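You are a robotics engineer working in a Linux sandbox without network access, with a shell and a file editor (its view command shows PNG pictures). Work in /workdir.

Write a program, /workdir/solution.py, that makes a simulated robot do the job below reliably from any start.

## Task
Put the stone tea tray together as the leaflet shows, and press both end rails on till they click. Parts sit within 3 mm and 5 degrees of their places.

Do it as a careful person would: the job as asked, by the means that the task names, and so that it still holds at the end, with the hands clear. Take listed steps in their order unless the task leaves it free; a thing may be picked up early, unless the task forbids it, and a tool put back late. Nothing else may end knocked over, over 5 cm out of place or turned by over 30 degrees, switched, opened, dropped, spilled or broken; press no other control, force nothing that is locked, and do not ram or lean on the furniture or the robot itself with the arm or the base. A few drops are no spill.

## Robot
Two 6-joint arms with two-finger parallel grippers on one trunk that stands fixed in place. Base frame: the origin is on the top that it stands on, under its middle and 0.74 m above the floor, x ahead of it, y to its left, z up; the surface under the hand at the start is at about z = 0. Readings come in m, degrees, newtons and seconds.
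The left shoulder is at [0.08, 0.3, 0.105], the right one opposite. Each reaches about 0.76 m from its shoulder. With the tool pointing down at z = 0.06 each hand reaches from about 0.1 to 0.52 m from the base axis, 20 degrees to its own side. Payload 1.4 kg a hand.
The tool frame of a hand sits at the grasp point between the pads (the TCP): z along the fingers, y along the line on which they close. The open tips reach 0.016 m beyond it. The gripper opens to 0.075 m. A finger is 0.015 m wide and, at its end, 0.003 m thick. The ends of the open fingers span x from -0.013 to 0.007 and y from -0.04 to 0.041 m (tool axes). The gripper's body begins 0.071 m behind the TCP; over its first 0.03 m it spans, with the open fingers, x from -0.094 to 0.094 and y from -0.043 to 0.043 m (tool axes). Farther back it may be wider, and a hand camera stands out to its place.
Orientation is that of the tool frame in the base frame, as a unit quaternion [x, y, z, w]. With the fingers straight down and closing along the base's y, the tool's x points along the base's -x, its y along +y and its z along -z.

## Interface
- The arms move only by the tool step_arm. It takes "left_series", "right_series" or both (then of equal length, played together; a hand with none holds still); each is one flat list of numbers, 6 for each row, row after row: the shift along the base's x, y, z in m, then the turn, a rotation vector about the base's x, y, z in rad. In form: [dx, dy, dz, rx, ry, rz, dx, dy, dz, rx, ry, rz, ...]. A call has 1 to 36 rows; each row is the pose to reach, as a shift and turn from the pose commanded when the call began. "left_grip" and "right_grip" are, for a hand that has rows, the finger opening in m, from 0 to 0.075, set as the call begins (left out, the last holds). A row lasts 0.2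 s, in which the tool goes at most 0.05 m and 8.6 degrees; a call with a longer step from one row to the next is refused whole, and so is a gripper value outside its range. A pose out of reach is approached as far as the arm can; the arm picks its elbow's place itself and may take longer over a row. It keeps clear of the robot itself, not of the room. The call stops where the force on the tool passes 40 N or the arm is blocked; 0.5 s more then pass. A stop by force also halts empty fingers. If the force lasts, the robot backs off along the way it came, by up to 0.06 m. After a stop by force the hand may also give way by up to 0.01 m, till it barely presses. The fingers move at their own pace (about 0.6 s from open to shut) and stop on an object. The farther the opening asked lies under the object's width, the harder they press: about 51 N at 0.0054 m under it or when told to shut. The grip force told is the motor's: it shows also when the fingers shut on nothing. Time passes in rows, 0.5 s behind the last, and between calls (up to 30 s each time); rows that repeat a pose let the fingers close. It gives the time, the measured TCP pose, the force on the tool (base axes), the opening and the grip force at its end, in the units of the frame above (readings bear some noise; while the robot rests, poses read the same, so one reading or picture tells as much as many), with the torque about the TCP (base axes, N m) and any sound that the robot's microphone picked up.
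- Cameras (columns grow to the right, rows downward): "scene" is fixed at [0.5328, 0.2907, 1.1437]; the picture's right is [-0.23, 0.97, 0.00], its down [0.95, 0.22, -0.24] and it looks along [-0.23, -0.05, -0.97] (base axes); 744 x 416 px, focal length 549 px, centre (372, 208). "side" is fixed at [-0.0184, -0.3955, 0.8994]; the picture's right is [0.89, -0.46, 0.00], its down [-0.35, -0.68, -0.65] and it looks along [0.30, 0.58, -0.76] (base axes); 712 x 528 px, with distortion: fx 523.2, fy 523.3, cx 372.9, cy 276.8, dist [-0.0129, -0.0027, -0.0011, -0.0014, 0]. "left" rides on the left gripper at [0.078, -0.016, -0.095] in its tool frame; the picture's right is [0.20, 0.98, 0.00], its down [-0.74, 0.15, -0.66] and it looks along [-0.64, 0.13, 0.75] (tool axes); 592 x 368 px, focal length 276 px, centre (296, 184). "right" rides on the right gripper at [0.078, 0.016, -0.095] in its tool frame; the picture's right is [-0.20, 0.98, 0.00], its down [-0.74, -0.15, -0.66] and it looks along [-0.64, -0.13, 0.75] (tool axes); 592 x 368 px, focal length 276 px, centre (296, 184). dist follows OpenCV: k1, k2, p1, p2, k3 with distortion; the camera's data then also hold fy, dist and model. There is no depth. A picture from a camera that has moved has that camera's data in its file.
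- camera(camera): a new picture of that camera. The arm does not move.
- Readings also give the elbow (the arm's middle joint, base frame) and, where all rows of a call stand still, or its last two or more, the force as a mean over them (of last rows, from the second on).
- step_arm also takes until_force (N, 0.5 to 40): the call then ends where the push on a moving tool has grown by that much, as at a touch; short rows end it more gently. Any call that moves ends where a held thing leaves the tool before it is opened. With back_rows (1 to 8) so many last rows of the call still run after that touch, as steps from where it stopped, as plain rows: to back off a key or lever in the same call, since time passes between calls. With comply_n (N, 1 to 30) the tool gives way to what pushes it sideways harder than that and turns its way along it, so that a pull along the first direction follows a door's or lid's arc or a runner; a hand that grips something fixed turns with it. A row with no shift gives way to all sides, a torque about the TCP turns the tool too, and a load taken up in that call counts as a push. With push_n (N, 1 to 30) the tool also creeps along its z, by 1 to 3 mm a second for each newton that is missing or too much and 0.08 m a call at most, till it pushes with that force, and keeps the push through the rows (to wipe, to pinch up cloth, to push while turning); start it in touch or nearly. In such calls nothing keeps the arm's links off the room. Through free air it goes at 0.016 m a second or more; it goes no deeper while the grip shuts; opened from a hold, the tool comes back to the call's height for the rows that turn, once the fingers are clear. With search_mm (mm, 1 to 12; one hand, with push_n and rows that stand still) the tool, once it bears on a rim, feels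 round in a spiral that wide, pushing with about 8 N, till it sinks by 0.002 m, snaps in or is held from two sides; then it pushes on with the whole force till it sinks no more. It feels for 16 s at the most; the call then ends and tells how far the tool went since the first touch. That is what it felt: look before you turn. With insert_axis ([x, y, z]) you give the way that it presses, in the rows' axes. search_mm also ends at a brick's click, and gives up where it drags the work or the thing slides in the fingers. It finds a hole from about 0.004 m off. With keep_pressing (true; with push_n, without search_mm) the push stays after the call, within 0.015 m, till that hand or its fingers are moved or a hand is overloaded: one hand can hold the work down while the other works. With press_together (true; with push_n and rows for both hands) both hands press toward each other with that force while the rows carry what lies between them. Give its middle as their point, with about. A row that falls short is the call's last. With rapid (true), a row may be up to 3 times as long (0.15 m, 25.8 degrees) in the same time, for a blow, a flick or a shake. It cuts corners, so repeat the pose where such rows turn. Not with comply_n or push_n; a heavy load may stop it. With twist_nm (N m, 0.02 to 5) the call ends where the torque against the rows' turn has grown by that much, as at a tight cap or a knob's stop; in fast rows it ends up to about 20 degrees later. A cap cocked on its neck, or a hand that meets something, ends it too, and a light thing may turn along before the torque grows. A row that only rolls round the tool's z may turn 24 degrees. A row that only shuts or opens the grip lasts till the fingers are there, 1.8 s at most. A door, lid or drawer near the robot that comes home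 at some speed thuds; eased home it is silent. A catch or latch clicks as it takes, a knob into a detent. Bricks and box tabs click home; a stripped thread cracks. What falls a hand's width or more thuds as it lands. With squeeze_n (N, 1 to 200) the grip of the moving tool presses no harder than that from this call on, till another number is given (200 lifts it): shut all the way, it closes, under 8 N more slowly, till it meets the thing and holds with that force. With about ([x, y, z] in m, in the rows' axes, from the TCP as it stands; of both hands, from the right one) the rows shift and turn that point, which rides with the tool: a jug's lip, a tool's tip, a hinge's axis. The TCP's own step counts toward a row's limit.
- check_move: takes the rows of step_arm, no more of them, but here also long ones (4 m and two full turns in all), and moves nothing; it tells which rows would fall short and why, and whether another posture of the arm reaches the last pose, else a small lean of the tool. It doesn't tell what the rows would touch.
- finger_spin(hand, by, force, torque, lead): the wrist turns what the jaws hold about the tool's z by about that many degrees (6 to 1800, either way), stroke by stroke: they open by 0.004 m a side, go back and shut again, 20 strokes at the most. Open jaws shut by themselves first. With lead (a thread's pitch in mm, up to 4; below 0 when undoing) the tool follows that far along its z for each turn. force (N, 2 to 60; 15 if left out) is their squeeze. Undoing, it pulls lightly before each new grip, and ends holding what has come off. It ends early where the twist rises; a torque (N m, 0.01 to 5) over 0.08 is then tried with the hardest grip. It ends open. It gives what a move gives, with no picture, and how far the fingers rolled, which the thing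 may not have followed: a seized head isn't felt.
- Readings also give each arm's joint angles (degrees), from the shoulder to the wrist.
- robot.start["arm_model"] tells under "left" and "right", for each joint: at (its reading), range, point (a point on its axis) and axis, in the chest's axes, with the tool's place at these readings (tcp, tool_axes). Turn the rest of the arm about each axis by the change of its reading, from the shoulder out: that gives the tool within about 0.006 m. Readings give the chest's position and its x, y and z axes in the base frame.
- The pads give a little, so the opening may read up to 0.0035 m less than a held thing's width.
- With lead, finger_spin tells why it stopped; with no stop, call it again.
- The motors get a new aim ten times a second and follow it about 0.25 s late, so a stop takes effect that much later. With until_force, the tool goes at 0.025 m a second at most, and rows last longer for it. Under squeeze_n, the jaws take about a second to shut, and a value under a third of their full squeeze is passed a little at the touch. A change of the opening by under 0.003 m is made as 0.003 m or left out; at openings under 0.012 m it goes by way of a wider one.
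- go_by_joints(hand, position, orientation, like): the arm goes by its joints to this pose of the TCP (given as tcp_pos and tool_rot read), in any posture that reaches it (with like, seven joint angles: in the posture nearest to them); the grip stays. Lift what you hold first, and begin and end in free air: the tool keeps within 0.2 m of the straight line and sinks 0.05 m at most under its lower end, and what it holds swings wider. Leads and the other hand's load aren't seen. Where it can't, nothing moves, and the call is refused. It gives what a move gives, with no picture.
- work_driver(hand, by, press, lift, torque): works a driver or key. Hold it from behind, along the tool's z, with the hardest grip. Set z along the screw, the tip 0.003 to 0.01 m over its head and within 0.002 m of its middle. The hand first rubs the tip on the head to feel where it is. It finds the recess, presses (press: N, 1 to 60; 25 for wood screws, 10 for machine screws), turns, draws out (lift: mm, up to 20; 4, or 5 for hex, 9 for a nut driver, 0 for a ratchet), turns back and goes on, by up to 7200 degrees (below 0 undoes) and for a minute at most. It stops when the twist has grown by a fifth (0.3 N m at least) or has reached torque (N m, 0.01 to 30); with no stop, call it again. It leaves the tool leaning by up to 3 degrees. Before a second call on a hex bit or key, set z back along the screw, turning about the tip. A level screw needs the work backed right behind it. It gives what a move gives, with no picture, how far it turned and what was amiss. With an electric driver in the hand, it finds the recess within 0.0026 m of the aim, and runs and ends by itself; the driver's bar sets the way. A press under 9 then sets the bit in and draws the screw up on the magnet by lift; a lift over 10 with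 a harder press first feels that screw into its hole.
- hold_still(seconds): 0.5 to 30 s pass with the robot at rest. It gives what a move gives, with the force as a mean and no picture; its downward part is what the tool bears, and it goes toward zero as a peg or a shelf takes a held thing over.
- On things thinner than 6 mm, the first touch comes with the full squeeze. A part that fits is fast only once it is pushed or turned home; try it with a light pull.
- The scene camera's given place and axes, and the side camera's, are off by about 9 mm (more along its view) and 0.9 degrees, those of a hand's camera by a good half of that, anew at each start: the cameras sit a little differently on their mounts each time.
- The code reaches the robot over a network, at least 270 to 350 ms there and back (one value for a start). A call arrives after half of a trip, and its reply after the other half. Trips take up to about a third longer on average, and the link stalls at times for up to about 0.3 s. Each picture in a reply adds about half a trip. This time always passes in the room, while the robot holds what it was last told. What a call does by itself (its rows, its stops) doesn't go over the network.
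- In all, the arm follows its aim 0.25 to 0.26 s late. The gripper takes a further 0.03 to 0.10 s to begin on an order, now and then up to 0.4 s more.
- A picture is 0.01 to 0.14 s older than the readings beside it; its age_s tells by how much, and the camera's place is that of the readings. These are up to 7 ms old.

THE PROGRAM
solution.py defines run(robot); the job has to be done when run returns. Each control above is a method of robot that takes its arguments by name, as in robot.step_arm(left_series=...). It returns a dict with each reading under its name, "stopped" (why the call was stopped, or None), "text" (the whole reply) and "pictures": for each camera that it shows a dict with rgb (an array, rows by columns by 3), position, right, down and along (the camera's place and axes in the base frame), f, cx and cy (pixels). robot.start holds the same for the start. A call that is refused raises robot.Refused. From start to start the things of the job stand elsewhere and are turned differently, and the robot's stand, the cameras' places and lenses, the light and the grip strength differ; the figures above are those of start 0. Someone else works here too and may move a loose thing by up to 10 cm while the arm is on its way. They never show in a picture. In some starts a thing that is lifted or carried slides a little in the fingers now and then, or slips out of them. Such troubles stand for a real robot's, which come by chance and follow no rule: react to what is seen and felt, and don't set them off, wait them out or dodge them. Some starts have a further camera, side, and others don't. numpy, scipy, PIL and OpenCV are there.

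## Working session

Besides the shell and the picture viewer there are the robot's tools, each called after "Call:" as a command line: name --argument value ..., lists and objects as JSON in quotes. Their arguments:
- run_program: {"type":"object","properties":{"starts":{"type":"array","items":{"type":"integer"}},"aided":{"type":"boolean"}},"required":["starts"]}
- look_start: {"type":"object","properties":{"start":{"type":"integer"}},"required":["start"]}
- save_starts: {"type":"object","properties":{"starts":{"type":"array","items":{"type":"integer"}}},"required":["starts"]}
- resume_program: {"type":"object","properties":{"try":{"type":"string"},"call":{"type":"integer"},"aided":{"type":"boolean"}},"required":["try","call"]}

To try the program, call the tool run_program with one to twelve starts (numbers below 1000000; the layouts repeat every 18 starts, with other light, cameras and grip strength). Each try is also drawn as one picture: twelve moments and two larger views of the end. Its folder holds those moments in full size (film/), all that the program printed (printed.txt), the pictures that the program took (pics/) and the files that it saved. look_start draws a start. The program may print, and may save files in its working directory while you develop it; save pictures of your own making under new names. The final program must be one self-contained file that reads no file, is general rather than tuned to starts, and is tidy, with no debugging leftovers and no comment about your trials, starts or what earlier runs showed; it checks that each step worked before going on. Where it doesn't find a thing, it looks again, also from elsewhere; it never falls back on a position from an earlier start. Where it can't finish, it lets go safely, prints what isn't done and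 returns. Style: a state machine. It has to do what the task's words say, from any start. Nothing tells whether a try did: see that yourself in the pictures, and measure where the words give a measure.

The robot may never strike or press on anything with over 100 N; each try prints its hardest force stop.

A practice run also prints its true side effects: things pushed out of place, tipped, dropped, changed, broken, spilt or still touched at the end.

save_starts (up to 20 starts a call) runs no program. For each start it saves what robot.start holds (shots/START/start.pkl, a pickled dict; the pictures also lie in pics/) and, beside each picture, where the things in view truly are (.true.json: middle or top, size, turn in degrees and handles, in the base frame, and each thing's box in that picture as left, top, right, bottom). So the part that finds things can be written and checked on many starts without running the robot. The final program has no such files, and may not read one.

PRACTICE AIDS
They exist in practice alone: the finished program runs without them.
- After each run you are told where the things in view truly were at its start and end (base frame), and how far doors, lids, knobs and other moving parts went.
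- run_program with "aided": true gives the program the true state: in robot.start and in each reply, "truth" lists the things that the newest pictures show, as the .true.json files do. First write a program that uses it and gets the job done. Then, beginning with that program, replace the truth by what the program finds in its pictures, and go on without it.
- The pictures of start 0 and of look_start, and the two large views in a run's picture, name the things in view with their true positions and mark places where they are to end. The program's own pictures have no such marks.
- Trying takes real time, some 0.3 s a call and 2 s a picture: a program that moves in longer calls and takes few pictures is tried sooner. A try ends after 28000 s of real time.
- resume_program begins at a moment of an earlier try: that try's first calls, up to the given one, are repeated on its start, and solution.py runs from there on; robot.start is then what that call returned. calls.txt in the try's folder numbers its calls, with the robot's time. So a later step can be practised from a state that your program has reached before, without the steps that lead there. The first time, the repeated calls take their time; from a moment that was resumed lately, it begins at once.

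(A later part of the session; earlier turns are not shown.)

```bash
cd /workdir; wc -l src/*; cat dev/build.sh; cat src/h_job.py
```

```text
   323 src/a_geom.py
   230 src/b_shapes.py
   204 src/c_vision.py
   208 src/d_survey.py
   185 src/e_arm.py
   285 src/f_plan.py
   110 src/g_a_study.py
   188 src/g_senses.py
   616 src/h_job.py
  2349 total
#!/bin/bash
cd /workdir; cat src/*.py > dev/core.py
if [ "$1" = final ]; then cp dev/core.py solution.py; elif [ -n "$1" ]; then cat dev/core.py "$@" > solution.py; fi


# ---------------------------------------------------------------- the job

DRAWN_IN = np.array([0, -15.7, 96.3, 84.4, 0, 0])
PARKED = (np.array([140, 25, 57, 82, 0, 0]), np.array([100, -15.7, 96.3, 84.4, 0, 0]))
PATCH = Shape([[(-140, -70, 0), (140, 70, 50)]], [], BLUE)
PATCHES = [shift(x, y) @ turn("z", 90) for y in (0.45, 0.15, -0.15, -0.45) for x in (0.22, 0.42)]


def ends_of(shape):
    return np.array([(shape.low[0], 0, 0), (shape.high[0], 0, 0)])


class Hands(Senses):
    """The moves and checks that the states of the job share."""

    def __init__(self, robot):
        super().__init__(robot)
        self.todo = [Place(kind, seat) for kind in LEAFLET_STEPS for seat in kind.seats]
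        self.plan, self.relayed, self.eyes = None, False, []

    @property
    def fitter(self):
        return min(self.arms, key=lambda arm: apart(self.tray.world, arm.base))

    @property
    def seat(self):
        return self.tray.world @ self.todo[0].seat

    def other(self, arm):
        return next(other for other in self.arms if other is not arm)

    def set_plan(self, plan, relayed):
        """A plan that leads to the seat follows the tray."""
        self.plan = plan if relayed else plan._replace(target=inverse(self.tray.world) @ plan.target)
        self.relayed = relayed

    def go(self, arm, goal, gap=None):
        if goal is None:
            raise Setback(f"the {arm.hand} arm can't reach there")
        load = [apply(self.part.local, skin(self.kind.shape))] if self.holder is arm else []
        corners = self.planner(with_part=not load).route(arm, goal, arm.gap if gap is None else gap, load)
        arm.travel(corners, **({} if gap is None else arm.opening(gap)))

    @staticmethod
    def joints_for(arm, T):
        goal = arm.tool.readings_for(T)
        if joint_room(goal) < -1.5:
            raise Setback(f"the {arm.hand} arm can't reach there")
        return goal

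    def glide(self, arm, T, **options):
        arm.glide(self.joints_for(arm, T), **options)

    @staticmethod
    def rise(arm, height):
        arm.glide(lifted(arm, arm.tool.world[2, 3] + height))

    @staticmethod
    def park(arm, where=PARKED[0]):
        goal = where * (SIDE[arm.hand], 1, 1, 1, 1, 1)
        if np.abs(arm.tool.q - goal).max() > 3:
            swings = [DRAWN_IN + (swing, 0, 0, 0, 0, 0) for swing in (arm.tool.q[0], 100 * SIDE[arm.hand])]
            arm.travel([lifted(arm, CRUISE), *swings, goal])

    def make_way_for(self, arm):
        self.park(self.other(arm))

    def view_of(self, shape, T, arms=None):
        """Brings the nearest free hand to where its camera shows a shape well, from a side that it has
        not looked from lately and with the wrist not turned far; None if there is no such place."""
        options, free = [], arms or [arm for arm in self.arms if arm is not self.holder]
        for arm in sorted(free, key=lambda arm: apart(T, arm.base) - 0.1 * (arm is self.fitter)):
            if len(options) < 15:
                near = raised(arm, level(T) @ DOWN, 0.06, 0.4)
                near = arm.tool.q if near is None or apart(arm.tool.world, T) < 0.12 else near * (1, 1, 1, 1, 1, 0)
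                for worth, q, eye in self.planner(with_part=True).viewpoints(arm, shape, T, 0.025):
                    novelty = min([0.15] + [np.linalg.norm(eye - used) for used in self.eyes])
                    options.append((worth * novelty / (1 + np.abs(q - near).max() / 150), arm, q, eye))
        if not options:
            return None
        _, arm, goal, eye = max(options, key=lambda option: option[0])
        self.eyes.append(eye)
        self.make_way_for(arm)
        self.go(arm, goal, Arm.WIDE_OPEN)
        return self.look(arm)

    def study(self, kind, shape, T, radius, view=None):
        """Looks for a part from three sides of a shape at a pose, and takes it for the part at hand."""
        views = []
        for _ in range(3):
            view = view or self.view_of(shape, T)
            views, view = views + ([self.keep(view, T)] if view else []), None
        known = self.tray_things() + [(thing.pose, thing.kind) for thing in self.loose if thing.camera is None]
        worth, posture, found = Study(views, kind, known).recognise(T, radius) if views else (0, None, None)
        if worth < 2.2:
            return False
        self.kind, self.loose = posture, [thing for thing in self.loose if not same_place(thing.pose, found)]
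        self.part.reset(found, spread(2, 2, 1.5, 2, 0.7, 0.7))
        return True

    def straddle(self, arm, kind, frame, pick, see):
        """Sets the open fingers round a thing, looking and correcting on the way."""
        above = shift(z=kind.shape.high[2] - kind.grip.depth + 0.012)
        self.go(arm, arm.tool.readings_for(frame() @ above @ pick), kind.grip.width + MARGIN)
        for lift, tolerance in ((above, 3 * MM), (np.eye(4), 2.5 * MM)):
            for attempt in range(4):
                if attempt or lift is not above:
                    self.glide(arm, frame() @ lift @ pick)
                if not see(self.look(arm)):
                    raise Setback(f"the {kind.name} is not under the hand")
                miss = np.linalg.norm((frame() @ lift @ pick - arm.tool.world)[:3, 3])
                if miss < tolerance:
                    break
            if miss > 2 * tolerance:
                raise Setback(f"the hand stays {miss / MM:.0f} mm from its place at the {kind.name}")

    @staticmethod
    def gripping(arm, kind):
        return abs(arm.gap - kind.grip.width + 1 * MM) < 2.5 * MM

    def check_grip(self, arm, kind):
        if not self.gripping(arm, kind):
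            raise Setback(f"the fingers read {arm.gap / MM:.0f} mm, so they don't hold the {kind.name}")

    def clamp(self, hold, rise):
        """Takes in that shut fingers centre the part and set it straight; it may rise a little as they do."""
        self.part.loosen(spread(0.6, 10, rise, 20, 0.3, 10))
        for _ in range(2):
            self.part.pin(inverse(hold), spread(FREE, 0.4, FREE, 0.7, FREE, 0.3))

    def let_go(self, arm, parent):
        arm.relax()
        self.part.attach(parent)
        arm.grip(self.kind.grip.width + 8 * MM)
        self.rise(arm, 0.03)

    def over_target(self, height):
        """The pose of the part at a height above the place that it is bound for."""
        return (np.eye(4) if self.relayed else self.tray.world) @ shift(z=height) @ self.plan.target

    def holding(self, height):
        return self.over_target(height) @ inverse(self.part.local)

    def height_left(self):
        """How far the held part still is above its place, at the fingers."""
        return self.plan.arm.tool.world[2, 3] - self.holding(0)[2, 3]

    def off_target(self, height):
        """How far the ends of the part lie from where they would be at a height above its place."""
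        ends = ends_of(self.kind.shape)
        return apply(self.part.world, ends) - apply(self.over_target(height), ends)

    def near_seat(self, beside, above):
        if self.relayed:
            return False
        miss = self.off_target(0)
        return np.abs(miss[:, :2]).max() < beside and miss[:, 2].max() < above

    def hover(self, height, tolerance):
        """Looks and corrects till the held part is at a height straight above its seat."""
        arm = self.plan.arm
        for attempt in range(4):
            self.check_grip(arm, self.kind)
            view = self.look(arm)
            self.see_held(view, not attempt)
            if not self.see_tray(view) and not attempt and not self.see_tray(self.look_from_above()):
                return False
            miss = np.abs(self.off_target(height)).max(0)
            if np.hypot(*miss[:2]) < tolerance and miss[2] < 3 * MM:
                break
            self.glide(arm, self.holding(height))
        return True

    def feel_in(self, before, stroke, scale):
        """Makes one stroke, with its waves scaled; tells whether the part followed."""
        arm, lead = self.plan.arm, np.copysign(1, self.plan.hold[0, 3])
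        end, goals = lead * (self.kind.shape.high[0] - 7 * MM), []
        widths, periods = np.transpose([stroke.along, stroke.across, stroke.about])
        for row, (low, high, outward) in enumerate(np.linspace(before.goal, stroke.goal, stroke.rows + 1) * MM):
            along, across, about = scale * widths * np.sin(2 * np.pi * row / periods)
            T = shift(end + lead * outward, 0, low) @ exp(spread(along, across, yaw=about))
            T = T @ turn("y", (high - low) / (2 * end) / DEG) @ shift(-end)
            T = self.over_target(0) @ T @ inverse(self.part.local)
            goals.append(self.joints_for(arm, T))
        arm.trace(np.vstack([steps(arm.base, arm.tool.q, goals[0], 4 * MM), *goals[1:]]))
        return arm.tool.world[2, 3] - T[2, 3] < 4.5 * MM


class Assembly(Hands):
    """The state machine. Each state is a method that does one step, checks it and returns the
    next state; a `Setback` in any of them leads to `recover`."""
    MOST_SETBACKS, MOST_STEPS, MOST_PULLS = 12, 150, 4

    def __init__(self, robot):
        super().__init__(robot)
        self.calibrated, self.lost = [], None
        self.setbacks = self.steps = self.tries = self.pulls = 0

    def run(self):
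        state = self.take_stock
        while state:
            try:
                state = state()
            except (Setback, self.robot.Refused) as trouble:
                state = self.retry(self.recover, trouble)
            self.steps += 1
            if state and (self.setbacks >= self.MOST_SETBACKS or self.steps >= self.MOST_STEPS):
                state = self.give_up()

    def retry(self, state, reason):
        print(f"Setback: {reason}.")
        self.setbacks += 1
        return state

    # ---- finding things

    def take_stock(self):
        """Clears the scene camera's view and finds the tray and all that lies about."""
        for arm in self.arms:
            self.park(arm, PARKED[self.setbacks % 4 == 3])
        self.survey()
        if not self.tray_known:
            return self.search
        if self.holder:
            return self.carry
        return self.inspect if self.kind else self.choose

    def calibrate(self):
        """Learns an arm's errors from views of the tray."""
        arm = next(arm for arm in (self.fitter, *self.arms) if arm not in self.calibrated)
        towards, used, seen = (self.tray.world - arm.base)[:2, 3], [], 0
        bearing = turn("z", np.arctan2(towards[1], towards[0]) / DEG)
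        goal = solve_joints(arm.base, arm.base @ bearing @ shift(0.22, 0, 0.06) @ DOWN)
        self.make_way_for(arm)
        while seen < 7 and len(used) < seen + 3:
            self.go(arm, goal, Arm.WIDE_OPEN)
            used.append(goal)
            seen += self.see_tray(self.look(arm), [STILL]) is not None
            views = self.planner().viewpoints(arm, TRAY.shape, self.tray.world, 0.035 if seen else 0.06)
            novelty = [worth * np.linalg.norm((np.array(used) - q) * (1, 1, 1, 2, 2, 0.5), axis=1).min()
                       for worth, q, _ in views]
            goal = views[np.argmax(novelty)][1] if views else goal + (8, 0, 0, 0, 0, 0)
        if seen < 5 and (arm is self.fitter or self.setbacks < 2):
            raise Setback(f"the {arm.hand} hand's camera doesn't find the tray")
        self.calibrated.append(arm)
        return self.choose

    def choose(self):
        """Chooses the nearest part for the leaflet's next step, once none is lost."""
        if not self.todo:
            return self.finish
        if len(self.calibrated) < len(self.arms):
            return self.calibrate
        if self.lost is not None:
            return self.trace_lost
        things = self.candidates()
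        if not things:
            return self.search
        thing = min(things, key=lambda thing: apart(thing.pose, self.fitter.base) - 0.5 * min(thing.score, 0.6))
        self.loose.remove(thing)
        return self.turn_to(thing)

    def candidates(self):
        return [thing for thing in self.loose if thing.kind is self.todo[0].kind and not self.is_refuted(thing.pose)]

    def turn_to(self, thing):
        self.adopt(self.part, thing)
        self.kind = thing.kind
        return self.examine

    def trace_lost(self):
        """Looks round the place where a part was lost, lest it stay lying on the tray."""
        kind = self.todo[0].kind
        if self.study(kind, PATCH, level(self.lost), 0.2):
            return self.plan_move
        if len(self.candidates()) < self.missing(kind) and self.setbacks % 3:
            raise Setback(f"the lost {kind.name} is not found")
        self.lost = None
        return self.choose

    def search(self):
        """Looks all over the table with the hands for what the scene camera doesn't show."""
        kind = self.todo[0].kind if self.tray_known else TRAY
        for patch in PATCHES:
            view = self.view_of(PATCH, patch)
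            view = view and self.hide_leaflet(view)
            if view and kind is TRAY:
                self.find_tray(view)
                if self.tray_known:
                    return self.carry if self.holder else self.choose
            elif view:
                for thing in self.find_loose(Overview(view)):
                    if thing.kind is kind and not self.is_refuted(thing.pose):
                        return self.turn_to(Sighting(kind, thing.pose))
        self.refuted, self.lost = [], self.tray.world if self.tray_known else None
        raise Setback(f"the {kind.name} is not in sight")

    def examine(self):
        """Looks at the part from close by: where exactly it lies, and on which side."""
        kind, seen_at = self.kind, self.part.world
        view = self.view_of(kind.shape, seen_at)
        if view and not self.over_tray(seen_at):
            if self.see_part(view, (STILL, NUDGED), enough=0.85 if len(POSTURES[kind]) > 1 else 0.78, good=0.85):
                self.see_neighbours(view, self.part.world, 0.06)
                return self.plan_move
        if self.study(kind, kind.shape, seen_at, 0.12, view):
            return self.plan_move
        self.refuted.append(seen_at)
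        raise Setback(f"no {kind.name} is found where one was seen")

    # ---- getting hold of a part

    def plan_move(self):
        """Chooses the arm and the grasp, and a spot on the way if the part has to change hands."""
        kind, fitter, planner, source = self.kind, self.fitter, self.planner(), self.part.world
        lean = lean_needed(fitter, self.tray.world, self.todo)
        if lean > (max(LEANS) if self.pulls else EASY_LEAN) and self.pulls < self.MOST_PULLS:
            return self.draw_tray
        if kind.upright is not None:
            return self.plan_righting
        offers = {arm: planner.picks(arm, kind, source) for arm in self.arms}
        plans = [planner.transfer(arm, kind, offers[arm], self.seat, kind.fit.entry + 0.01, 1) for arm in self.arms]
        plans = [plan._replace(cost=plan.cost + 8 * (plan.arm is not fitter)) for plan in plans]
        plan, relayed = min(plans, key=lambda plan: plan.cost), False
        if plan.cost > (1e3 if kind is RAIL or self.over_tray(source) else 6):
            if not any(offers.values()) and kind.grip.spare:
                offers = {arm: planner.picks(arm, kind, source, kind.grip.spare) for arm in self.arms}
            relay = planner.relay(offers, kind, fitter, self.seat)
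            if relay.cost + 5 < plan.cost:
                plan, relayed = relay, True
        if plan.cost == np.inf:
            return self.nudge
        self.set_plan(plan, relayed)
        return self.approach

    def plan_righting(self):
        """Chooses a grasp on a fallen part from which the other hand can take it over."""
        planner, best = self.planner(), Plan(np.inf, None, None, None, None)
        for arm in self.arms:
            for cost, hold, pick in planner.picks(arm, self.kind, self.part.world)[:8]:
                if cost < best.cost:
                    cost += planner.meeting(arm, self.other(arm), self.kind, hold, self.todo[0].kind, self.seat).cost
                    best = Plan(cost, arm, hold, pick, None) if cost < best.cost else best
        if best.cost == np.inf:
            return self.nudge
        self.set_plan(best, True)
        return self.approach

    def nudge(self):
        """Drags the part by its top to where a hand has room to take it."""
        kind, planner = self.kind, self.planner()
        move, top = planner.slide(self.arms, kind, self.part.world), shift(z=kind.shape.high[2])
        if move is None:
            raise Setback(f"neither hand has room to take the {kind.name}")
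        top = shift(np.copysign(12.5 * MM, move @ self.part.world[:3, 0])) @ top
        options = [(*planner.fingertips_on(arm, self.part.world @ top), arm) for arm in self.arms]
        cost, tool, arm = min(options, key=lambda option: option[0])
        if cost == np.inf:
            raise Setback(f"no fingertip reaches the {kind.name}")
        self.make_way_for(arm)
        self.go(arm, raised(arm, self.part.world @ top @ tool, (self.part.world @ top @ tool)[2, 3] + 0.03), 0)
        for height in (8 * MM, -1.5 * MM):
            self.see_part(self.look(arm), (STILL, spread(8, 3, yaw=2)), enough=0.38, good=0.8)
            self.glide(arm, shift(z=height) @ self.part.world @ top @ tool)
        self.part.attach(arm.tool)
        try:
            arm.rub(self.joints_for(arm, pose(1.2 * move) @ arm.tool.world), 5)
        finally:
            self.part.attach(None)
        self.rise(arm, 0.04)
        self.lost, self.kind = self.part.world, None
        return self.retry(self.take_stock, f"the {kind.name} had to be moved to make room for the fingers")

    def draw_tray(self):
        """Shifts the tray a little by one of its walls, so that all its seats come within reach."""
        arm, self.pulls = self.fitter, self.pulls + 1
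        move = Planner(self.loose_things() + self.part_things()).tray_shift(arm, self.tray.world, self.todo)
        plan = None if move is None else self.planner(with_part=True).tray_handle(arm, self.tray.world, move)
        if plan is None or plan.cost == np.inf:
            return self.plan_move
        self.make_way_for(arm)
        self.straddle(arm, WALL, lambda: self.tray.world @ plan.hold, plan.pick, self.see_tray)
        arm.grip(0)
        self.check_grip(arm, WALL)
        self.tray.attach(arm.tool)
        try:
            arm.insist(self.joints_for(arm, plan.target @ arm.tool.world))
            arm.relax()
        finally:
            self.tray.attach(None)
            self.tray.reset(level(self.tray.world), spread(6, 6, 3, 0.3, 0.3, 4))
            arm.grip(WALL.grip.width + 8 * MM)
        self.rise(arm, 0.03)
        self.kind = None
        return self.take_stock

    def approach(self):
        """Sets the open fingers round the part."""
        self.make_way_for(self.plan.arm)
        self.straddle(self.plan.arm, self.kind, lambda: self.part.world, self.plan.pick,
                      lambda view: self.see_part(view, (STILL, spread(8, 3, yaw=2)), enough=0.38, good=0.8))
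        return self.grasp

    def grasp(self):
        """Shuts the fingers, which centre the part between them, and lifts it."""
        arm, rolled = self.plan.arm, not np.allclose(self.plan.pick, self.plan.hold)
        in_place, source = self.kind is PAN and self.near_seat(8 * MM, 3 * MM), self.part.world
        self.part.attach(arm.tool)
        arm.grip(0)
        self.check_grip(arm, self.kind)
        self.clamp(self.plan.hold, 2 if rolled else 0.5)
        self.tries, self.lost, self.eyes = 0, None, []
        if in_place:
            return self.centre
        self.rise(arm, 0.025 + self.over_tray(source) * max(0, TRAY.shape.high[2] - source[2, 3]))
        self.check_grip(arm, self.kind)
        if self.kind.upright is not None:
            return self.hand_over
        return self.set_aside if self.relayed else self.align

    def hand_over(self):
        """Rights a part that had fallen over: the other hand takes it by what should be its top."""
        giver, taker, lying, kind = self.holder, self.other(self.holder), self.kind, self.todo[0].kind
        plan = self.planner().meeting(giver, taker, lying, inverse(self.part.local), kind, self.seat)
        if plan.cost == np.inf:
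            return self.retry(self.put_down, f"the {kind.name} can't be handed over with this grasp")
        self.go(giver, giver.tool.readings_for(plan.target @ inverse(self.part.local @ lying.upright)))
        self.check_grip(giver, lying)
        self.see_held(self.look(giver), True)
        upright = Frame(self.filter, lying.upright, spread(1.5, 1.5, 1.5, 1.5, 1, 1), self.part)
        doubts = (STILL, spread(6, 4, 4, 2, 2, 2))
        self.go(taker, taker.tool.readings_for(upright.world @ shift(z=0.06) @ plan.hold), kind.grip.width + MARGIN)
        try:
            self.straddle(taker, kind, lambda: upright.world, plan.hold,
                          lambda view: self.measure(view, upright, kind.shape, doubts, self.hand_things(), False, 0.38, 0.8))
            taker.grip(0)
            self.check_grip(taker, kind)
            self.kind, self.relayed = kind, False
            self.part.reset(inverse(taker.tool.world) @ upright.world, spread(1.5, pitch=1), taker.tool)
            self.clamp(plan.hold, 1.5)
        finally:
            free = self.other(self.holder)
            free.grip(0.05)
            self.glide(free, free.tool.world @ RETREAT)
        self.check_grip(taker, kind)
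        self.make_way_for(taker)
        return self.carry

    def carry(self):
        """Chooses how to go on with the part in the hand, as it is held now."""
        if self.kind.upright is not None:
            return self.hand_over
        hold = inverse(self.part.local)
        plan = self.planner().transfer(self.holder, self.kind, [(0, hold, hold)], self.seat, self.kind.fit.entry + 0.01)
        if self.relayed or plan.cost == np.inf:
            return self.put_down
        self.set_plan(plan, False)
        return self.align

    def put_down(self):
        """Finds a free spot for the held part, so that it can be taken anew."""
        arm, hold, planner = self.holder, inverse(self.part.local), self.planner()
        for seat in (self.seat, None)[self.kind.upright is not None:]:
            plan = planner.relay({arm: [(0, hold, hold)]}, self.kind, arm if seat is None else self.fitter, seat)
            if plan.cost < np.inf:
                self.set_plan(plan, True)
                return self.set_aside
        raise Setback(f"there is no free spot for the {self.kind.name}")

    def set_aside(self):
        """Lays the part on the free spot from which it is taken again."""
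        arm = self.plan.arm
        self.go(arm, arm.tool.readings_for(self.holding(0.03)))
        self.check_grip(arm, self.kind)
        self.see_held(self.look(arm), True)
        self.glide(arm, self.holding(-3 * MM))
        if self.height_left() > 7 * MM:
            raise Setback(f"the {self.kind.name} stays {self.height_left() / MM:.0f} mm above the table")
        self.let_go(arm, None)
        kind = self.todo[0].kind
        return self.turn_to(Sighting(kind, level(self.part.world, kind.rest)))

    # ---- putting it in

    def align(self):
        """Brings the part over its seat."""
        arm, entry = self.plan.arm, self.kind.fit.entry
        room = min(joint_room(arm.tool.readings_for(self.holding(height))) for height in (0, entry + 7 * MM))
        self.tries += 1
        if room < 0.5 or self.tries > 3:
            return self.retry(self.put_down, f"the {self.kind.name} doesn't go in with this grasp")
        self.go(arm, raised(arm, self.holding(entry), self.holding(entry + 0.02)[2, 3]))
        if not self.hover(entry + 7 * MM, 2.5 * MM):
            return self.retry(self.take_stock, "the tray is not where it was seen")
        return self.insert

    def insert(self):
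        """Feels the part into its seat, the wider the more often that has failed, and lets go of it."""
        arm, fit = self.plan.arm, self.kind.fit
        if all(self.feel_in(*pair, 0.75 + 0.25 * self.tries) for pair in zip(fit.strokes, fit.strokes[1:])):
            self.glide(arm, self.holding(-4 * MM), step=4 * MM)
        self.tray.loosen(spread(0.3, 0.3, yaw=0.07))
        self.check_grip(arm, self.kind)
        height = self.height_left()
        if height > 5.5 * MM:
            arm.relax()
            self.rise(arm, fit.entry + 0.02 - min(height, fit.entry))
            return self.retry(self.align, f"the {self.kind.name} stays {height / MM:.0f} mm above its seat")
        if self.kind is PAN:
            return self.centre
        self.let_go(arm, self.tray)
        return self.inspect

    def centre(self):
        """Sets the pan down anew till it lies in the middle of its play, and lets go of it."""
        arm, aim = self.plan.arm, np.zeros(2)
        for attempt in range(5):
            view = self.look(arm)
            self.see_held(view, True)
            self.see_tray(view)
            miss = self.off_target(0).mean(0)[:2]
            if np.linalg.norm(miss) < 1 * MM:
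                break
            aim -= 0.6 * miss * (attempt > 0)
            for height in (9 * MM, -2 * MM):
                self.glide(arm, shift(*aim) @ self.holding(height), step=4 * MM)
            self.check_grip(arm, self.kind)
        self.let_go(arm, self.tray)
        return self.inspect

    def inspect(self):
        """Looks whether the part sits in its place."""
        arm, fit = self.plan.arm, self.kind.fit
        play = 0.4 + fit.play / MM / 2
        self.part.reset(shift(z=fit.rest) @ self.plan.target, spread(play, play, 0.4, 0.5, 0.15, play / 3), self.tray)
        doubts = (STILL, spread(3, 2, 6, 1.5, 3, 1), spread(6, 8, 10, 3, 5, 4))
        for _ in range(3):
            view = self.view_of(self.kind.shape, self.part.world, [arm])
            if view and self.see_tray(view) and self.see_part(view, doubts, enough=0.5, good=0.72):
                break
        else:
            self.part.attach(None)
            self.lost = self.part.world
            raise Setback(f"the {self.kind.name} is not seen in its seat")
        miss = self.off_target(fit.rest)
        if np.linalg.norm(miss.mean(0)[:2]) > 2.1 * MM or miss[:, 2].max() > 3 * MM:
            return self.retry(self.plan_move, f"the {self.kind.name} lies {np.abs(miss).max() / MM:.0f} mm off its seat")
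        return self.press if self.kind is RAIL else self.tick_off

    def press(self):
        """Presses the middle of a rail down with shut fingers till it clicks."""
        arm, top = self.plan.arm, self.kind.shape.high[2]
        _, tool = self.planner().fingertips_on(arm, self.over_target(top))
        self.go(arm, arm.tool.readings_for(self.over_target(top + 0.02) @ tool), 0)
        if not self.see_tray(self.look(arm)):
            raise Setback("the tray is not under the hand")
        self.glide(arm, self.over_target(top - 2 * MM) @ tool)
        arm.press((22, 30, 38))
        arm.relax()
        self.rise(arm, 0.03)
        return self.tick_off if arm.clicked else self.retry(self.inspect, "the rail did not click")

    def tick_off(self):
        """Notes the step as done; after trouble, other things may lie elsewhere."""
        state = self.take_stock if self.setbacks and len(self.todo) > 1 else self.choose
        self.seated.append(self.todo.pop(0))
        self.kind, self.lost, self.refuted, self.eyes, self.setbacks, self.steps = None, None, [], [], 0, 0
        for arm in self.arms:
            arm.clicked = False
        return state

    # ---- trouble, and the end

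    def recover(self):
        """Takes the hands out of the work, and notes where a part has left them."""
        arm = self.holder
        if arm and not self.gripping(arm, self.kind):
            self.lost = self.part.world
            self.part.attach(self.tray if self.near_seat(6 * MM, self.kind.fit.entry + 0.01) else None)
            arm.grip(self.kind.grip.width + 8 * MM)
        if self.part.parent is None:
            self.kind = None
        for arm in self.arms:
            if arm.tool.world[2, 3] < CRUISE - 0.02:
                arm.relax()
                self.rise(arm, 0.03)
        return self.take_stock

    def finish(self):
        for arm in self.arms:
            self.park(arm)
        print("The tea tray is put together.")

    def lay_down(self):
        """Lowers a held part till it touches something, and lets go of it."""
        arm = self.holder
        floor = arm.tool.readings_for(shift(z=-self.part.world[2, 3]) @ arm.tool.world)
        if floor is not None:
            arm.play([*steps(arm.base, arm.aim, floor, 5 * MM)], until_force=12)
            self.let_go(arm, None)

    def give_up(self):
        """Lays down what is held, takes the hands away and tells what is left to do."""
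        for step in (lambda: self.holder and self.put_down()(), lambda: self.holder and self.lay_down(),
                     *(lambda arm=arm: self.park(arm) for arm in self.arms)):
            try:
                step()
            except (Setback, self.robot.Refused) as trouble:
                print(f"Setback: {trouble}.")
        print("Not done:", ", ".join(kind.name for kind, _ in self.todo) or "parking the arms")


def run(robot):
    Assembly(robot).run()
```

```bash
cd /workdir; cat src/f_plan.py src/g_a_study.py
```

```text
# ---------------------------------------------------------------- planning

Plan = namedtuple("Plan", "cost arm hold pick target")
LEAFLET_LEAN = 36
FIXTURES = np.array([[(-1, -1, -1), (1, 1, -0.002)], [(0, 0, 0), (0, 0, 1.2)],
                     [(0.06, 0.3, 0), (0.06, 0.3, 0.11)], [(0.06, -0.3, 0), (0.06, -0.3, 0.11)]])
FIXTURE_RADII = (0, 0.04, 0.054, 0.054)
GRIPPER_BODY = np.array([*itertools.product((-90, -55, -20, 15), (-45, 0, 45), (-66, -100)),
                         *itertools.product((-80, -10), (-35, 35), (-140, -180)),
                         *itertools.product((70, 106), (-36, 0, 36), (-89, -125))]) * MM
FINGER_LEVELS = ((16, 3.1, -8), (6, 4.3, -13), (-12, 7.5, -29), (-24, 12.6, -40), (-35, 17.2, -50), (-56, 27, -70))
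FINGER_SKIN = np.array([(x, y, z) for z, y, back in FINGER_LEVELS for x in np.linspace(back, 6, 4)]) * MM
OPEN_HAND = np.sort([[(back, s * 37.5, z), (6, s * (37.5 + y), front)]
                     for (front, _, _), (z, y, back) in zip(FINGER_LEVELS, FINGER_LEVELS[1:]) for s in SIGNS]
                    + [[PALM.min(0), PALM.max(0)]], axis=1) * MM
LEANS = (0, 8, -10, 16, -20, 24, -30, 32)
EASY_LEAN = 10
LINK_RADIUS = 0.045
CRUISE = 0.12
MEETING = shift(0.28, 0, 0.18)
RETREAT = shift(z=-0.05)
ROOM = 2.5
EASY = 4.0
PEG = 11 * MM
MARGIN = 11 * MM


def skin(shape):
    """Points along the edges of a shape's outer box."""
    counts = np.ceil((shape.high - shape.low) / 0.02).astype(int) + 1
    points = np.array(list(itertools.product(*map(np.linspace, shape.low, shape.high, counts))))
    return points[((points == shape.low) | (points == shape.high)).sum(1) >= 2]


def hand_points(gap):
    fingers = FINGER_SKIN + (0, gap / 2, 0)
    return np.vstack([fingers, fingers * (1, -1, 1), GRIPPER_BODY])


def hold_pose(kind, offset, end, lean):
    """The tool in the frame of a part that it holds, offset towards the end that its camera is over."""
    height = kind.grip.depth + 7 * MM * abs(np.sin(lean * DEG))
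    return turn("z", end) @ shift(-offset, 0, height) @ turn("y", -lean) @ DOWN @ shift(z=-FINGERTIP)


def holds(kind, offsets, leans=LEANS):
    """The ways to hold a part, as (cost, tool pose in its frame)."""
    for offset, end, lean in itertools.product(offsets, (0, 180), leans):
        yield (lean / (10 if lean > 0 else 16)) ** 2 + offsets.index(offset), hold_pose(kind, offset, end, lean)


def rolls(grip):
    """The ways to tip the hand over a part's long axis, so little that the closing fingers set
    the part straight, as (cost, change of the hold)."""
    for roll in (0, 6, -6, 12, -12):
        rise = (grip.width / 2 + 8 * MM) * abs(np.sin(roll * DEG))
        if rise < 3.2 * MM:
            yield abs(roll) / 3, shift(z=grip.depth + rise) @ turn("x", roll) @ shift(z=-grip.depth)


def reach(arm, T):
    """Joint readings for a tool pose, if it is well within the arm's range."""
    q, outward = arm.tool.readings_for(T), (T - arm.base)[:2, 3]
    farther = solve_joints(arm.base, shift(*outward * 8 * MM / np.linalg.norm(outward)) @ T)
    return q if joint_room(q) > ROOM and joint_room(farther) > 0 else None


def lean_needed(arm, tray, places):
    """How far the hand has to lean for the most awkward of these places in a tray."""
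    def serves(kind, seat, lean):
        return any(all(reach(arm, shift(z=height) @ tray @ seat @ hold) is not None for height in (0, kind.fit.entry + 0.01))
                   for _, hold in holds(kind, kind.grip.offsets, [lean]))
    return max(next((abs(lean) for lean in LEANS if serves(*place, lean)), 90) for place in places)


def raised(arm, T, height, radius=1.0):
    """Joint angles above a tool pose, drawn in to a radius and leaning as much as they must."""
    outward = T[:2, 3] - arm.base[:2, 3]
    bearing = turn("z", np.arctan2(outward[1], outward[0]) / DEG)
    centre = arm.base[:2, 3] + outward * np.clip(radius / np.linalg.norm(outward), 0, 1)
    for lean in range(0, 46, 3):
        tilt = bearing @ turn("y", -lean) @ bearing.T
        q = arm.tool.readings_for(shift(*centre, max(height, T[2, 3])) @ tilt @ pose(rotation=T[:3, :3]))
        if q is not None and q[3] < JOINT_MAX[3] - ROOM and q[3] > JOINT_MIN[3] + ROOM:
            return q.clip(JOINT_MIN + ROOM, JOINT_MAX - ROOM)
    return None


def lifted(arm, height):
    """Joint angles with the tool at a height above where it is, as straight above it as can be."""
    q, swing = raised(arm, arm.tool.world, height), max(0, height - arm.tool.world[2, 3]) / 0.4 / DEG
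    return arm.tool.q - (0, swing, 0, 0, 0, 0) if q is None else q


class Planner:
    """Finds grasps, viewpoints and routes among things, each a pose and its kind."""

    def __init__(self, things):
        self.things = things
        obstacles = [(np.eye(4), FIXTURES), *((T, kind.shape.boxes) for T, kind in things)]
        self.into = np.array([inverse(T) for T, boxes in obstacles for _ in boxes])
        self.boxes = np.concatenate([boxes for _, boxes in obstacles])
        self.radii = np.pad(FIXTURE_RADII, (0, len(self.boxes) - len(FIXTURES)))[:, None]

    def distance(self, points, first=0):
        local = points @ self.into[first:, :3, :3].transpose(0, 2, 1) + self.into[first:, None, :3, 3]
        outside = np.maximum(self.boxes[first:, :1] - local, local - self.boxes[first:, 1:]).clip(0)
        return (np.sqrt(np.square(outside).sum(-1)) - self.radii[first:]).min(0)

    def clearance(self, arm, path, points):
        """Least distance of the forearm and of points that ride with the tool from all obstacles."""
        frames = np.array([links(arm.tool.base.local, q + arm.tool.errors[0]) for q in path])
        carried = points @ frames[:, 6, :3, :3].transpose(0, 2, 1) + frames[:, None, 6, :3, 3]
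        forearm = np.linspace(frames[:, 2, :3, 3], frames[:, 3, :3, 3], 5)
        return min(self.distance(carried.reshape(-1, 3)).min(), self.distance(forearm.reshape(-1, 3)).min() - LINK_RADIUS)

    def route(self, arm, goal, gap, load):
        """Corners of a clear way to the goal: straight if it is near, else over the top."""
        points, start = np.vstack([hand_points(gap), *load]), arm.tool.q
        here, there = arm.tool.world, arm.tool.at(goal)
        options = [[start, goal]] if stride(arm.base, start, goal, 0.15) < 1 else []
        for height, radius in ((CRUISE, 1), (CRUISE + 0.02, 0.36), (0.17, 0.3), (0.2, 0.24), (0.25, 0.3)):
            options.append([lifted(arm, CRUISE), raised(arm, here, height, radius),
                            raised(arm, there, height, radius), raised(arm, there, CRUISE)])
        best, widest = None, 1 * MM
        for corners in options:
            if all(q is not None for q in corners):
                margin = self.clearance(arm, densify(corners, 4), points)
                if margin > max(3 * MM, min(0.022, self.clearance(arm, [corners[0], corners[-1]], points) - 2 * MM)):
                    return [*corners, goal]
                if margin > widest:
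                    best, widest = [*corners, goal], margin
        if best is None:
            raise Setback(f"the {arm.hand} arm has no clear way")
        return best

    def strain(self, arm, T, gap, rise):
        """What it costs to work at a tool pose and to rise from it; infinite if it can't be done."""
        q, above = reach(arm, T), reach(arm, shift(z=rise) @ T)
        if q is None or above is None or raised(arm, T, CRUISE) is None:
            return np.inf
        tips = self.distance(apply(T, hand_points(gap)[:2 * len(FINGER_SKIN)])).min()
        body = self.clearance(arm, [q], GRIPPER_BODY)
        if tips < 0.5 * MM or body < 6 * MM or not arm.clears_itself(q):
            return np.inf
        return (max(0, 1 - tips / (5 * MM)) + 3 * max(0, 1 - body / 0.02)
                + max(0, 1 - min(joint_room(q), joint_room(above)) / 8) + (q[5] / 150) ** 2)

    def picks(self, arm, kind, source, offsets=None):
        """The ways to take a part where it lies, as (cost, hold, tool pose in the part's frame)."""
        found = []
        for cost, hold in holds(kind, offsets or kind.grip.offsets):
            for extra, roll in rolls(kind.grip):
                total = cost + extra + self.strain(arm, source @ roll @ hold, kind.grip.width + MARGIN, 0.025)
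                if total < np.inf:
                    found.append((total, hold, roll @ hold))
                    break
        return sorted(found, key=lambda entry: entry[0])

    def transfer(self, arm, kind, picks, target, rise, care=0):
        """The cheapest of some picks that also sets the part down at a target, either way round;
        `care` weighs how much a leaning hand hinders that."""
        best = Plan(np.inf, arm, None, None, None)
        for cost, hold, pick in picks:
            for turned in (target, target @ turn("z", 180)):
                if cost < best.cost:
                    total = cost + care * 66 * (1 + hold[2, 2]) + self.strain(arm, turned @ hold, kind.grip.width, rise)
                    best = Plan(total, arm, hold, pick, turned) if total < best.cost else best
        return best

    def relay(self, offers, kind, taker, seat):
        """A move to a free spot on the table, from which another arm or a better grasp does the rest;
        `offers` holds the picks of each arm, and the seat is None if it is of no account yet."""
        edges, best = skin(kind.shape), Plan(np.inf, None, None, None, None)
        grid = itertools.product(np.arange(0.14, 0.53, 0.025), np.arange(-0.55, 0.56, 0.025), range(0, 180, 15))
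        spots = np.array([shift(x, y, min(kind.rest, PEG)) @ turn("z", angle) for x, y, angle in grid])
        for arm, picks in offers.items():
            far = np.array([np.linalg.norm(spots[:, :2, 3] - a.base[:2, 3], axis=1) for a in (arm, taker)])
            order, tries = np.argsort(np.abs(far - 0.3).max(0)), 60
            for spot in spots[order]:
                if not picks or not tries or best.cost < picks[0][0] + 1:
                    break
                if self.distance(apply(spot, edges), 1).min() > 0.02:
                    tries -= 1
                    first = self.transfer(arm, kind, picks[:6], spot, 0.03)
                    if first.cost < best.cost:
                        again = self.picks(taker, kind, spot)
                        rest = self.transfer(taker, kind, again, spot if seat is None else seat, kind.fit.entry).cost
                        if rest < EASY and first.cost + rest < best.cost:
                            best = first._replace(cost=first.cost + rest)
        return best

    def meeting(self, giver, taker, lying, hold, kind, seat):
        """The taker's plan for a fallen part that the giver holds out, top first; its target is the
        pose of the upright part. A grasp that also does for the seat is preferred."""
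        takes = [(cost + min(6, self.transfer(taker, kind, [(0, take, take)], seat, kind.fit.entry).cost), take)
                 for cost, take in holds(kind, kind.grip.offsets, LEANS[:3])]
        best, offer = Plan(np.inf, taker, None, None, None), inverse(lying.upright) @ hold
        for swing, roll, end in itertools.product((0, 25, -25), (45, 65, 90), (0, 180)):
            T = MEETING @ turn("z", swing) @ turn("x", -roll * SIDE[taker.hand]) @ turn("z", end)
            if reach(giver, T @ offer @ RETREAT) is None:
                continue
            first = self.strain(giver, T @ offer, lying.grip.width, 0)
            beside = Planner([*self.things, (T @ offer, HAND)])
            for cost, take in takes:
                if first + cost < best.cost and reach(taker, T @ shift(z=0.06) @ take) is not None:
                    total = first + cost + beside.strain(taker, T @ take, kind.grip.width + MARGIN, 0)
                    best = Plan(total, taker, take, take, T) if total < best.cost else best
        return best

    def fingertips_on(self, arm, spot):
        """How shut fingers press on a spot with little load on the wrist, as (cost, tool pose in its frame)."""
        def cost(tool):
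            q = reach(arm, spot @ tool)
            if q is None:
                return np.inf
            lead = 30 * bracing(links(arm.base, q))
            return (self.strain(arm, spot @ tool, 0, 0.03) + np.abs(lead[3:]).sum() / 4 + 20 * (1 + tool[2, 2])
                    + max(0, -joint_room(q + lead)))
        tools = [turn("z", yaw) @ turn("y", -lean) @ DOWN @ shift(z=-FINGERTIP)
                 for lean in (0, 8, -8, 16, -16, 24, -24, 32) for yaw in range(0, 360, 15)]
        return min(((cost(tool), tool) for tool in tools), key=lambda entry: entry[0])

    def tray_shift(self, arm, tray, places):
        """The shortest free move of the tray that makes its places easiest to reach; None if none helps."""
        inward = (arm.base - tray)[:3, 3] * (1, 1, 0) * np.sign(apart(arm.base, tray) - 0.3)
        best, move = lean_needed(arm, tray, places), None
        for length, angle in itertools.product((0.022, 0.032, 0.042), (0, 20, -20, 45, -45)):
            step = apply(turn("z", angle), inward) / np.linalg.norm(inward)
            if self.distance(apply(pose(step * length + 0.013 * UP) @ tray, skin(TRAY.shape)), 1).min() > 9 * MM:
                lean = max(EASY_LEAN, lean_needed(arm, pose(step * (length - 5 * MM)) @ tray, places))
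                lean -= length * np.cos(angle * DEG) * (lean > EASY_LEAN)
                if lean < best:
                    best, move = lean, step * length
        return move

    def tray_handle(self, arm, tray, move):
        """The plan to shift the tray by one of its walls: in line with its middle, and with room
        for the wrist to brace itself."""
        best = Plan(np.inf, arm, None, None, None)
        for wall in WALLS:
            for cost, hold, pick in self.picks(arm, WALL, tray @ wall):
                q = reach(arm, pose(move) @ tray @ wall @ pick)
                if q is not None and np.allclose(hold, pick):
                    lever = np.cross((tray @ wall @ pick - tray)[:3, 3], move)[2] / np.linalg.norm(move)
                    cost += abs(lever) / 0.03 + max(0, q[3] - 62) / 3
                    best = Plan(cost, arm, wall, pick, pose(move)) if cost < best.cost else best
        return best

    def slide(self, arms, kind, source):
        """The shortest free shift of a part after which a hand can take it; None if there is none."""
        body = skin(kind.shape) * (1, 1, 0.3) + 0.6 * kind.shape.high[2] * UP
        fingers = hand_points(kind.grip.width + MARGIN)[:2 * len(FINGER_SKIN)]
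        fingers = apply(hold_pose(kind, 0, 0, 0), fingers * (0, 1, 1))
        moves = []
        for length, angle in itertools.product((0.03, 0.05, 0.08), range(0, 360, 30)):
            step = length * turn("z", heading(source) + angle)[:3, 0]
            touching = [(self.distance(apply(source, body) + share * step, 1) < 1 * MM).sum()
                        for share in np.linspace(0, 1, 9)]
            if max(touching) <= touching[0]:
                room = min(0.012, self.distance(apply(source, fingers) + step, 1).min())
                moves.append((0.1 * length - room, step))
        moves = [step for _, step in sorted(moves, key=lambda move: move[0])[:12]]
        return next((step for step in moves if any(self.picks(arm, kind, pose(step) @ source) for arm in arms)), None)

    def viewpoints(self, arm, shape, T, margin):
        """Joint angles from which the hand camera shows a shape, as (worth, angles, eye), best first."""
        points, found = apply(T, skin(shape)), []
        top, mount = apply(T, (0, 0, shape.high[2])), arm.camera.local
        backs, heights, leans = (-0.05, 0, 0.04, 0.08, 0.15, 0.24, 0.33), (0.08, 0.12, 0.17), (-30, -15, 0, 15)
        for yaw, back, height, lean in itertools.product(range(0, 360, 30), backs, heights, leans):
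            tool = pose(top) @ turn("z", heading(T) + yaw) @ shift(-back, 0, height) @ turn("y", -lean) @ DOWN
            q = solve_joints(arm.tool.base.local, tool)
            if joint_room(q) > 8:
                seen, eye = apply(inverse(tool @ mount), points), (tool @ mount)[:3, 3]
                inside = (np.abs(seen[:, :2]) < seen[:, 2:] * (1, 0.62)).all(1)
                inside &= ~blocked(mount[:3, 3], apply(mount, seen), OPEN_HAND, 0)
                sharpness = ((eye - top)[2] / np.square(seen).sum(1)).mean() ** 0.5
                found.append((inside.mean() ** 2 * sharpness, q - arm.tool.errors[0], eye))
        found.sort(key=lambda entry: -entry[0])
        clear = (view for view in found
                 if view[0] > 0.2 and self.clearance(arm, [view[1]], hand_points(Arm.WIDE_OPEN)) > margin)
        return list(itertools.islice(clear, 60))


# ---------------------------------------------------------------- finding a stray part

def slope(stations, ground):
    """The slopes of a beam that is laid on each of some profiles, with its middle at station zero."""
    half = len(stations) // 2
    near, far = stations[:half, None], stations[half:]
    slopes = (ground[:, None, half:] - ground[:, :half, None]) / (far - near)
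    middles = (ground[:, :half, None] - slopes * near).reshape(len(ground), -1)
    return slopes.reshape(len(ground), -1)[np.arange(len(ground)), middles.argmax(1)]


def body(shape):
    """Points inside a shape, at half its height."""
    return np.array(list(itertools.product(np.linspace(-0.97, 0.97, 14), (-0.5, 0, 0.5), [0.5]))) * shape.high


def pegs_shown(view, T, shape):
    """How many pegs of a shape stand out as pale spots, less half the number of those that should but don't."""
    T, count = inverse(view.camera.world) @ T, 0.0
    for peg in shape.pegs[~blocked(inverse(T)[:3, 3], shape.pegs, shape.boxes, 0)]:
        pixels = view.project(apply(T, peg + np.arange(-12, 13, 2)[:, None] * (MM, 0, 0)))
        if view.shows(pixels).all():
            red, green, blue = np.log(view.sample(pixels[None])[0] + 3).T
            pale = 2 * green - red - blue
            count += 1 if pale[4:9].max() > max(pale[:3].mean(), pale[-3:].mean()) + 0.1 else -0.5
    return count


class Study:
    """Finds a part that may lie in any posture, on the table or on other things, in a few views:
    by its colour first and then by its edges. What the known things explain doesn't count."""

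    def __init__(self, views, kind, known):
        self.views, self.kind, self.known = views, kind, known
        self.ground, self.colours = np.zeros(PLATE_SIZE, np.float32), []
        tops = [apply(T, list(itertools.product(*box.T[:2], box[1:, 2]))) for T, thing in known for box in thing.shape.boxes]
        for top in sorted(tops, key=lambda top: top[:, 2].mean()):
            paint_plate(self.ground, top, top[:, 2].mean())
        for view in views:
            most = np.ones(view.hidden.shape, np.float32)
            for T, thing in known:
                view.explain(T, thing.shape, [other for other in known if other[0] is not T])
                if thing.wood == kind.wood:
                    view.paint(most, apply(inverse(view.camera.world) @ T, skin(thing.shape)), 2, 0)
            if kind.wood:
                self.colours.append(np.minimum(view.likeness(kind.wood), most) * (view.hidden == 0))

    def resting(self, places, shape):
        """The poses in which a shape comes to rest if it falls straight down, for rows of x, y and heading."""
        xs, ys = (np.linspace(-half, half, 2 * int(half / 0.012) + 2) for half in shape.high[:2])
        ground = read_plate(self.ground, places, np.array(list(itertools.product(xs, ys))))
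        ground = np.nan_to_num(ground).reshape(len(places), len(xs), len(ys))
        along = slope(xs, ground.max(2)).clip(-0.5, 0.5)
        ground = ground - along[:, None, None] * xs[:, None]
        across = slope(ys, ground.max(1)).clip(6 * ys[0], 6 * ys[-1])
        angles = np.column_stack([places[:, 2] * DEG, -np.arctan(along), np.arctan(across)])
        poses = np.tile(np.eye(4), (len(places), 1, 1))
        poses[:, :3, :3], poses[:, :2, 3] = Rotation.from_euler("ZYX", angles).as_matrix(), places[:, :2]
        poses[:, 2, 3] = (ground - across[:, None, None] * ys).max((1, 2))
        return poses

    def colour_score(self, poses, shape):
        """How much of the part's colour the views show at each of some poses, from -1 to 1."""
        total, points = np.zeros(len(poses)), body(shape)
        for view, colour in zip(self.views, self.colours):
            seen = inverse(view.camera.world) @ poses
            pixels = view.project(points @ seen[:, :3, :3].transpose(0, 2, 1) + seen[:, None, :3, 3])
            total += cv2.remap(colour, pixels.astype(np.float32), None, cv2.INTER_LINEAR).mean(1)
        return total / len(self.views)

    def edge_score(self, views, shape, T):
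        """Matches a shape in one view after another, each narrowing the doubt for the next; gives
        how strongly they speak for it or against it, and its pose."""
        cov, worth = covariance(spread(9, 7, 6, 6, 3, 3) if len(POSTURES[self.kind]) > 1 else spread(16, 12, 6, 10, 5, 6)), {}
        for view in [*views, views[0]][:2 * len(views) - 1]:
            match = Matcher(view, shape, inverse(view.camera.world) @ T, cov, self.known, False).run()
            if merit(match) > 0.4:
                T = view.camera.world @ match.pose
                cov = np.linalg.inv(np.linalg.inv(cov) + match.rows.T @ match.rows)
                cov += covariance(spread(1, 1, 1, 1, 0.3, 0.3))
            worth[view] = (merit(match) - 0.5) * match.count ** 0.5 if match else 0
        return np.mean(list(worth.values())), T

    def likely_places(self, T, radius):
        """Rows of x, y and heading round a pose: those with the most of the part's colour, if it has any."""
        def score(places):
            far = np.linalg.norm(places[:, :2] - T[:2, 3], axis=1) / radius
            poses = self.resting(places, self.kind.shape) @ POSTURES[self.kind][0][1]
            return 1 + self.colour_score(poses, self.kind.shape) - 0.1 * far

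        if self.kind.wood:
            seeds = np.linalg.norm(plate_points() - T[:2, 3], axis=-1) < radius
            return [place for _, place in best_places(score, seeds, 3, np.arange(0, 180, 4.0), 5)]
        scatter = np.random.default_rng(0).normal(size=(24, 3)) * np.linspace(0, 1, 24)[:, None]
        return (*T[:2, 3], heading(T)) + scatter * (0.05, 0.05, 20)

    def recognise(self, T, radius):
        """The best find within a radius of a pose: its worth, the kind that it is as it lies, and its pose."""
        kind, planner, trials, views = self.kind, Planner(self.known), [(0, None, None)], self.views
        for place, (posture, rest), slide in itertools.product(self.likely_places(T, radius), POSTURES[kind], (0, 25, -25)):
            shape, views = posture.shape, views[1:] + views[:1]
            worth, found = self.edge_score(views, shape, self.resting(place[None], shape)[0] @ shift(slide * MM) @ rest)
            worth += 0.6 * np.mean([pegs_shown(view, found, shape) for view in views])
            worth += 4 * self.colour_score(found[None], shape)[0] + 0.2 * (posture is kind)
            core = body(shape) * (1, (2 - 0.012 / shape.high[1]).clip(0), 1)
            if (planner.distance(apply(found, core)) > 0).mean() > 0.85:
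                trials.append((worth, posture, found))
        return max(trials, key=lambda trial: trial[0])
```

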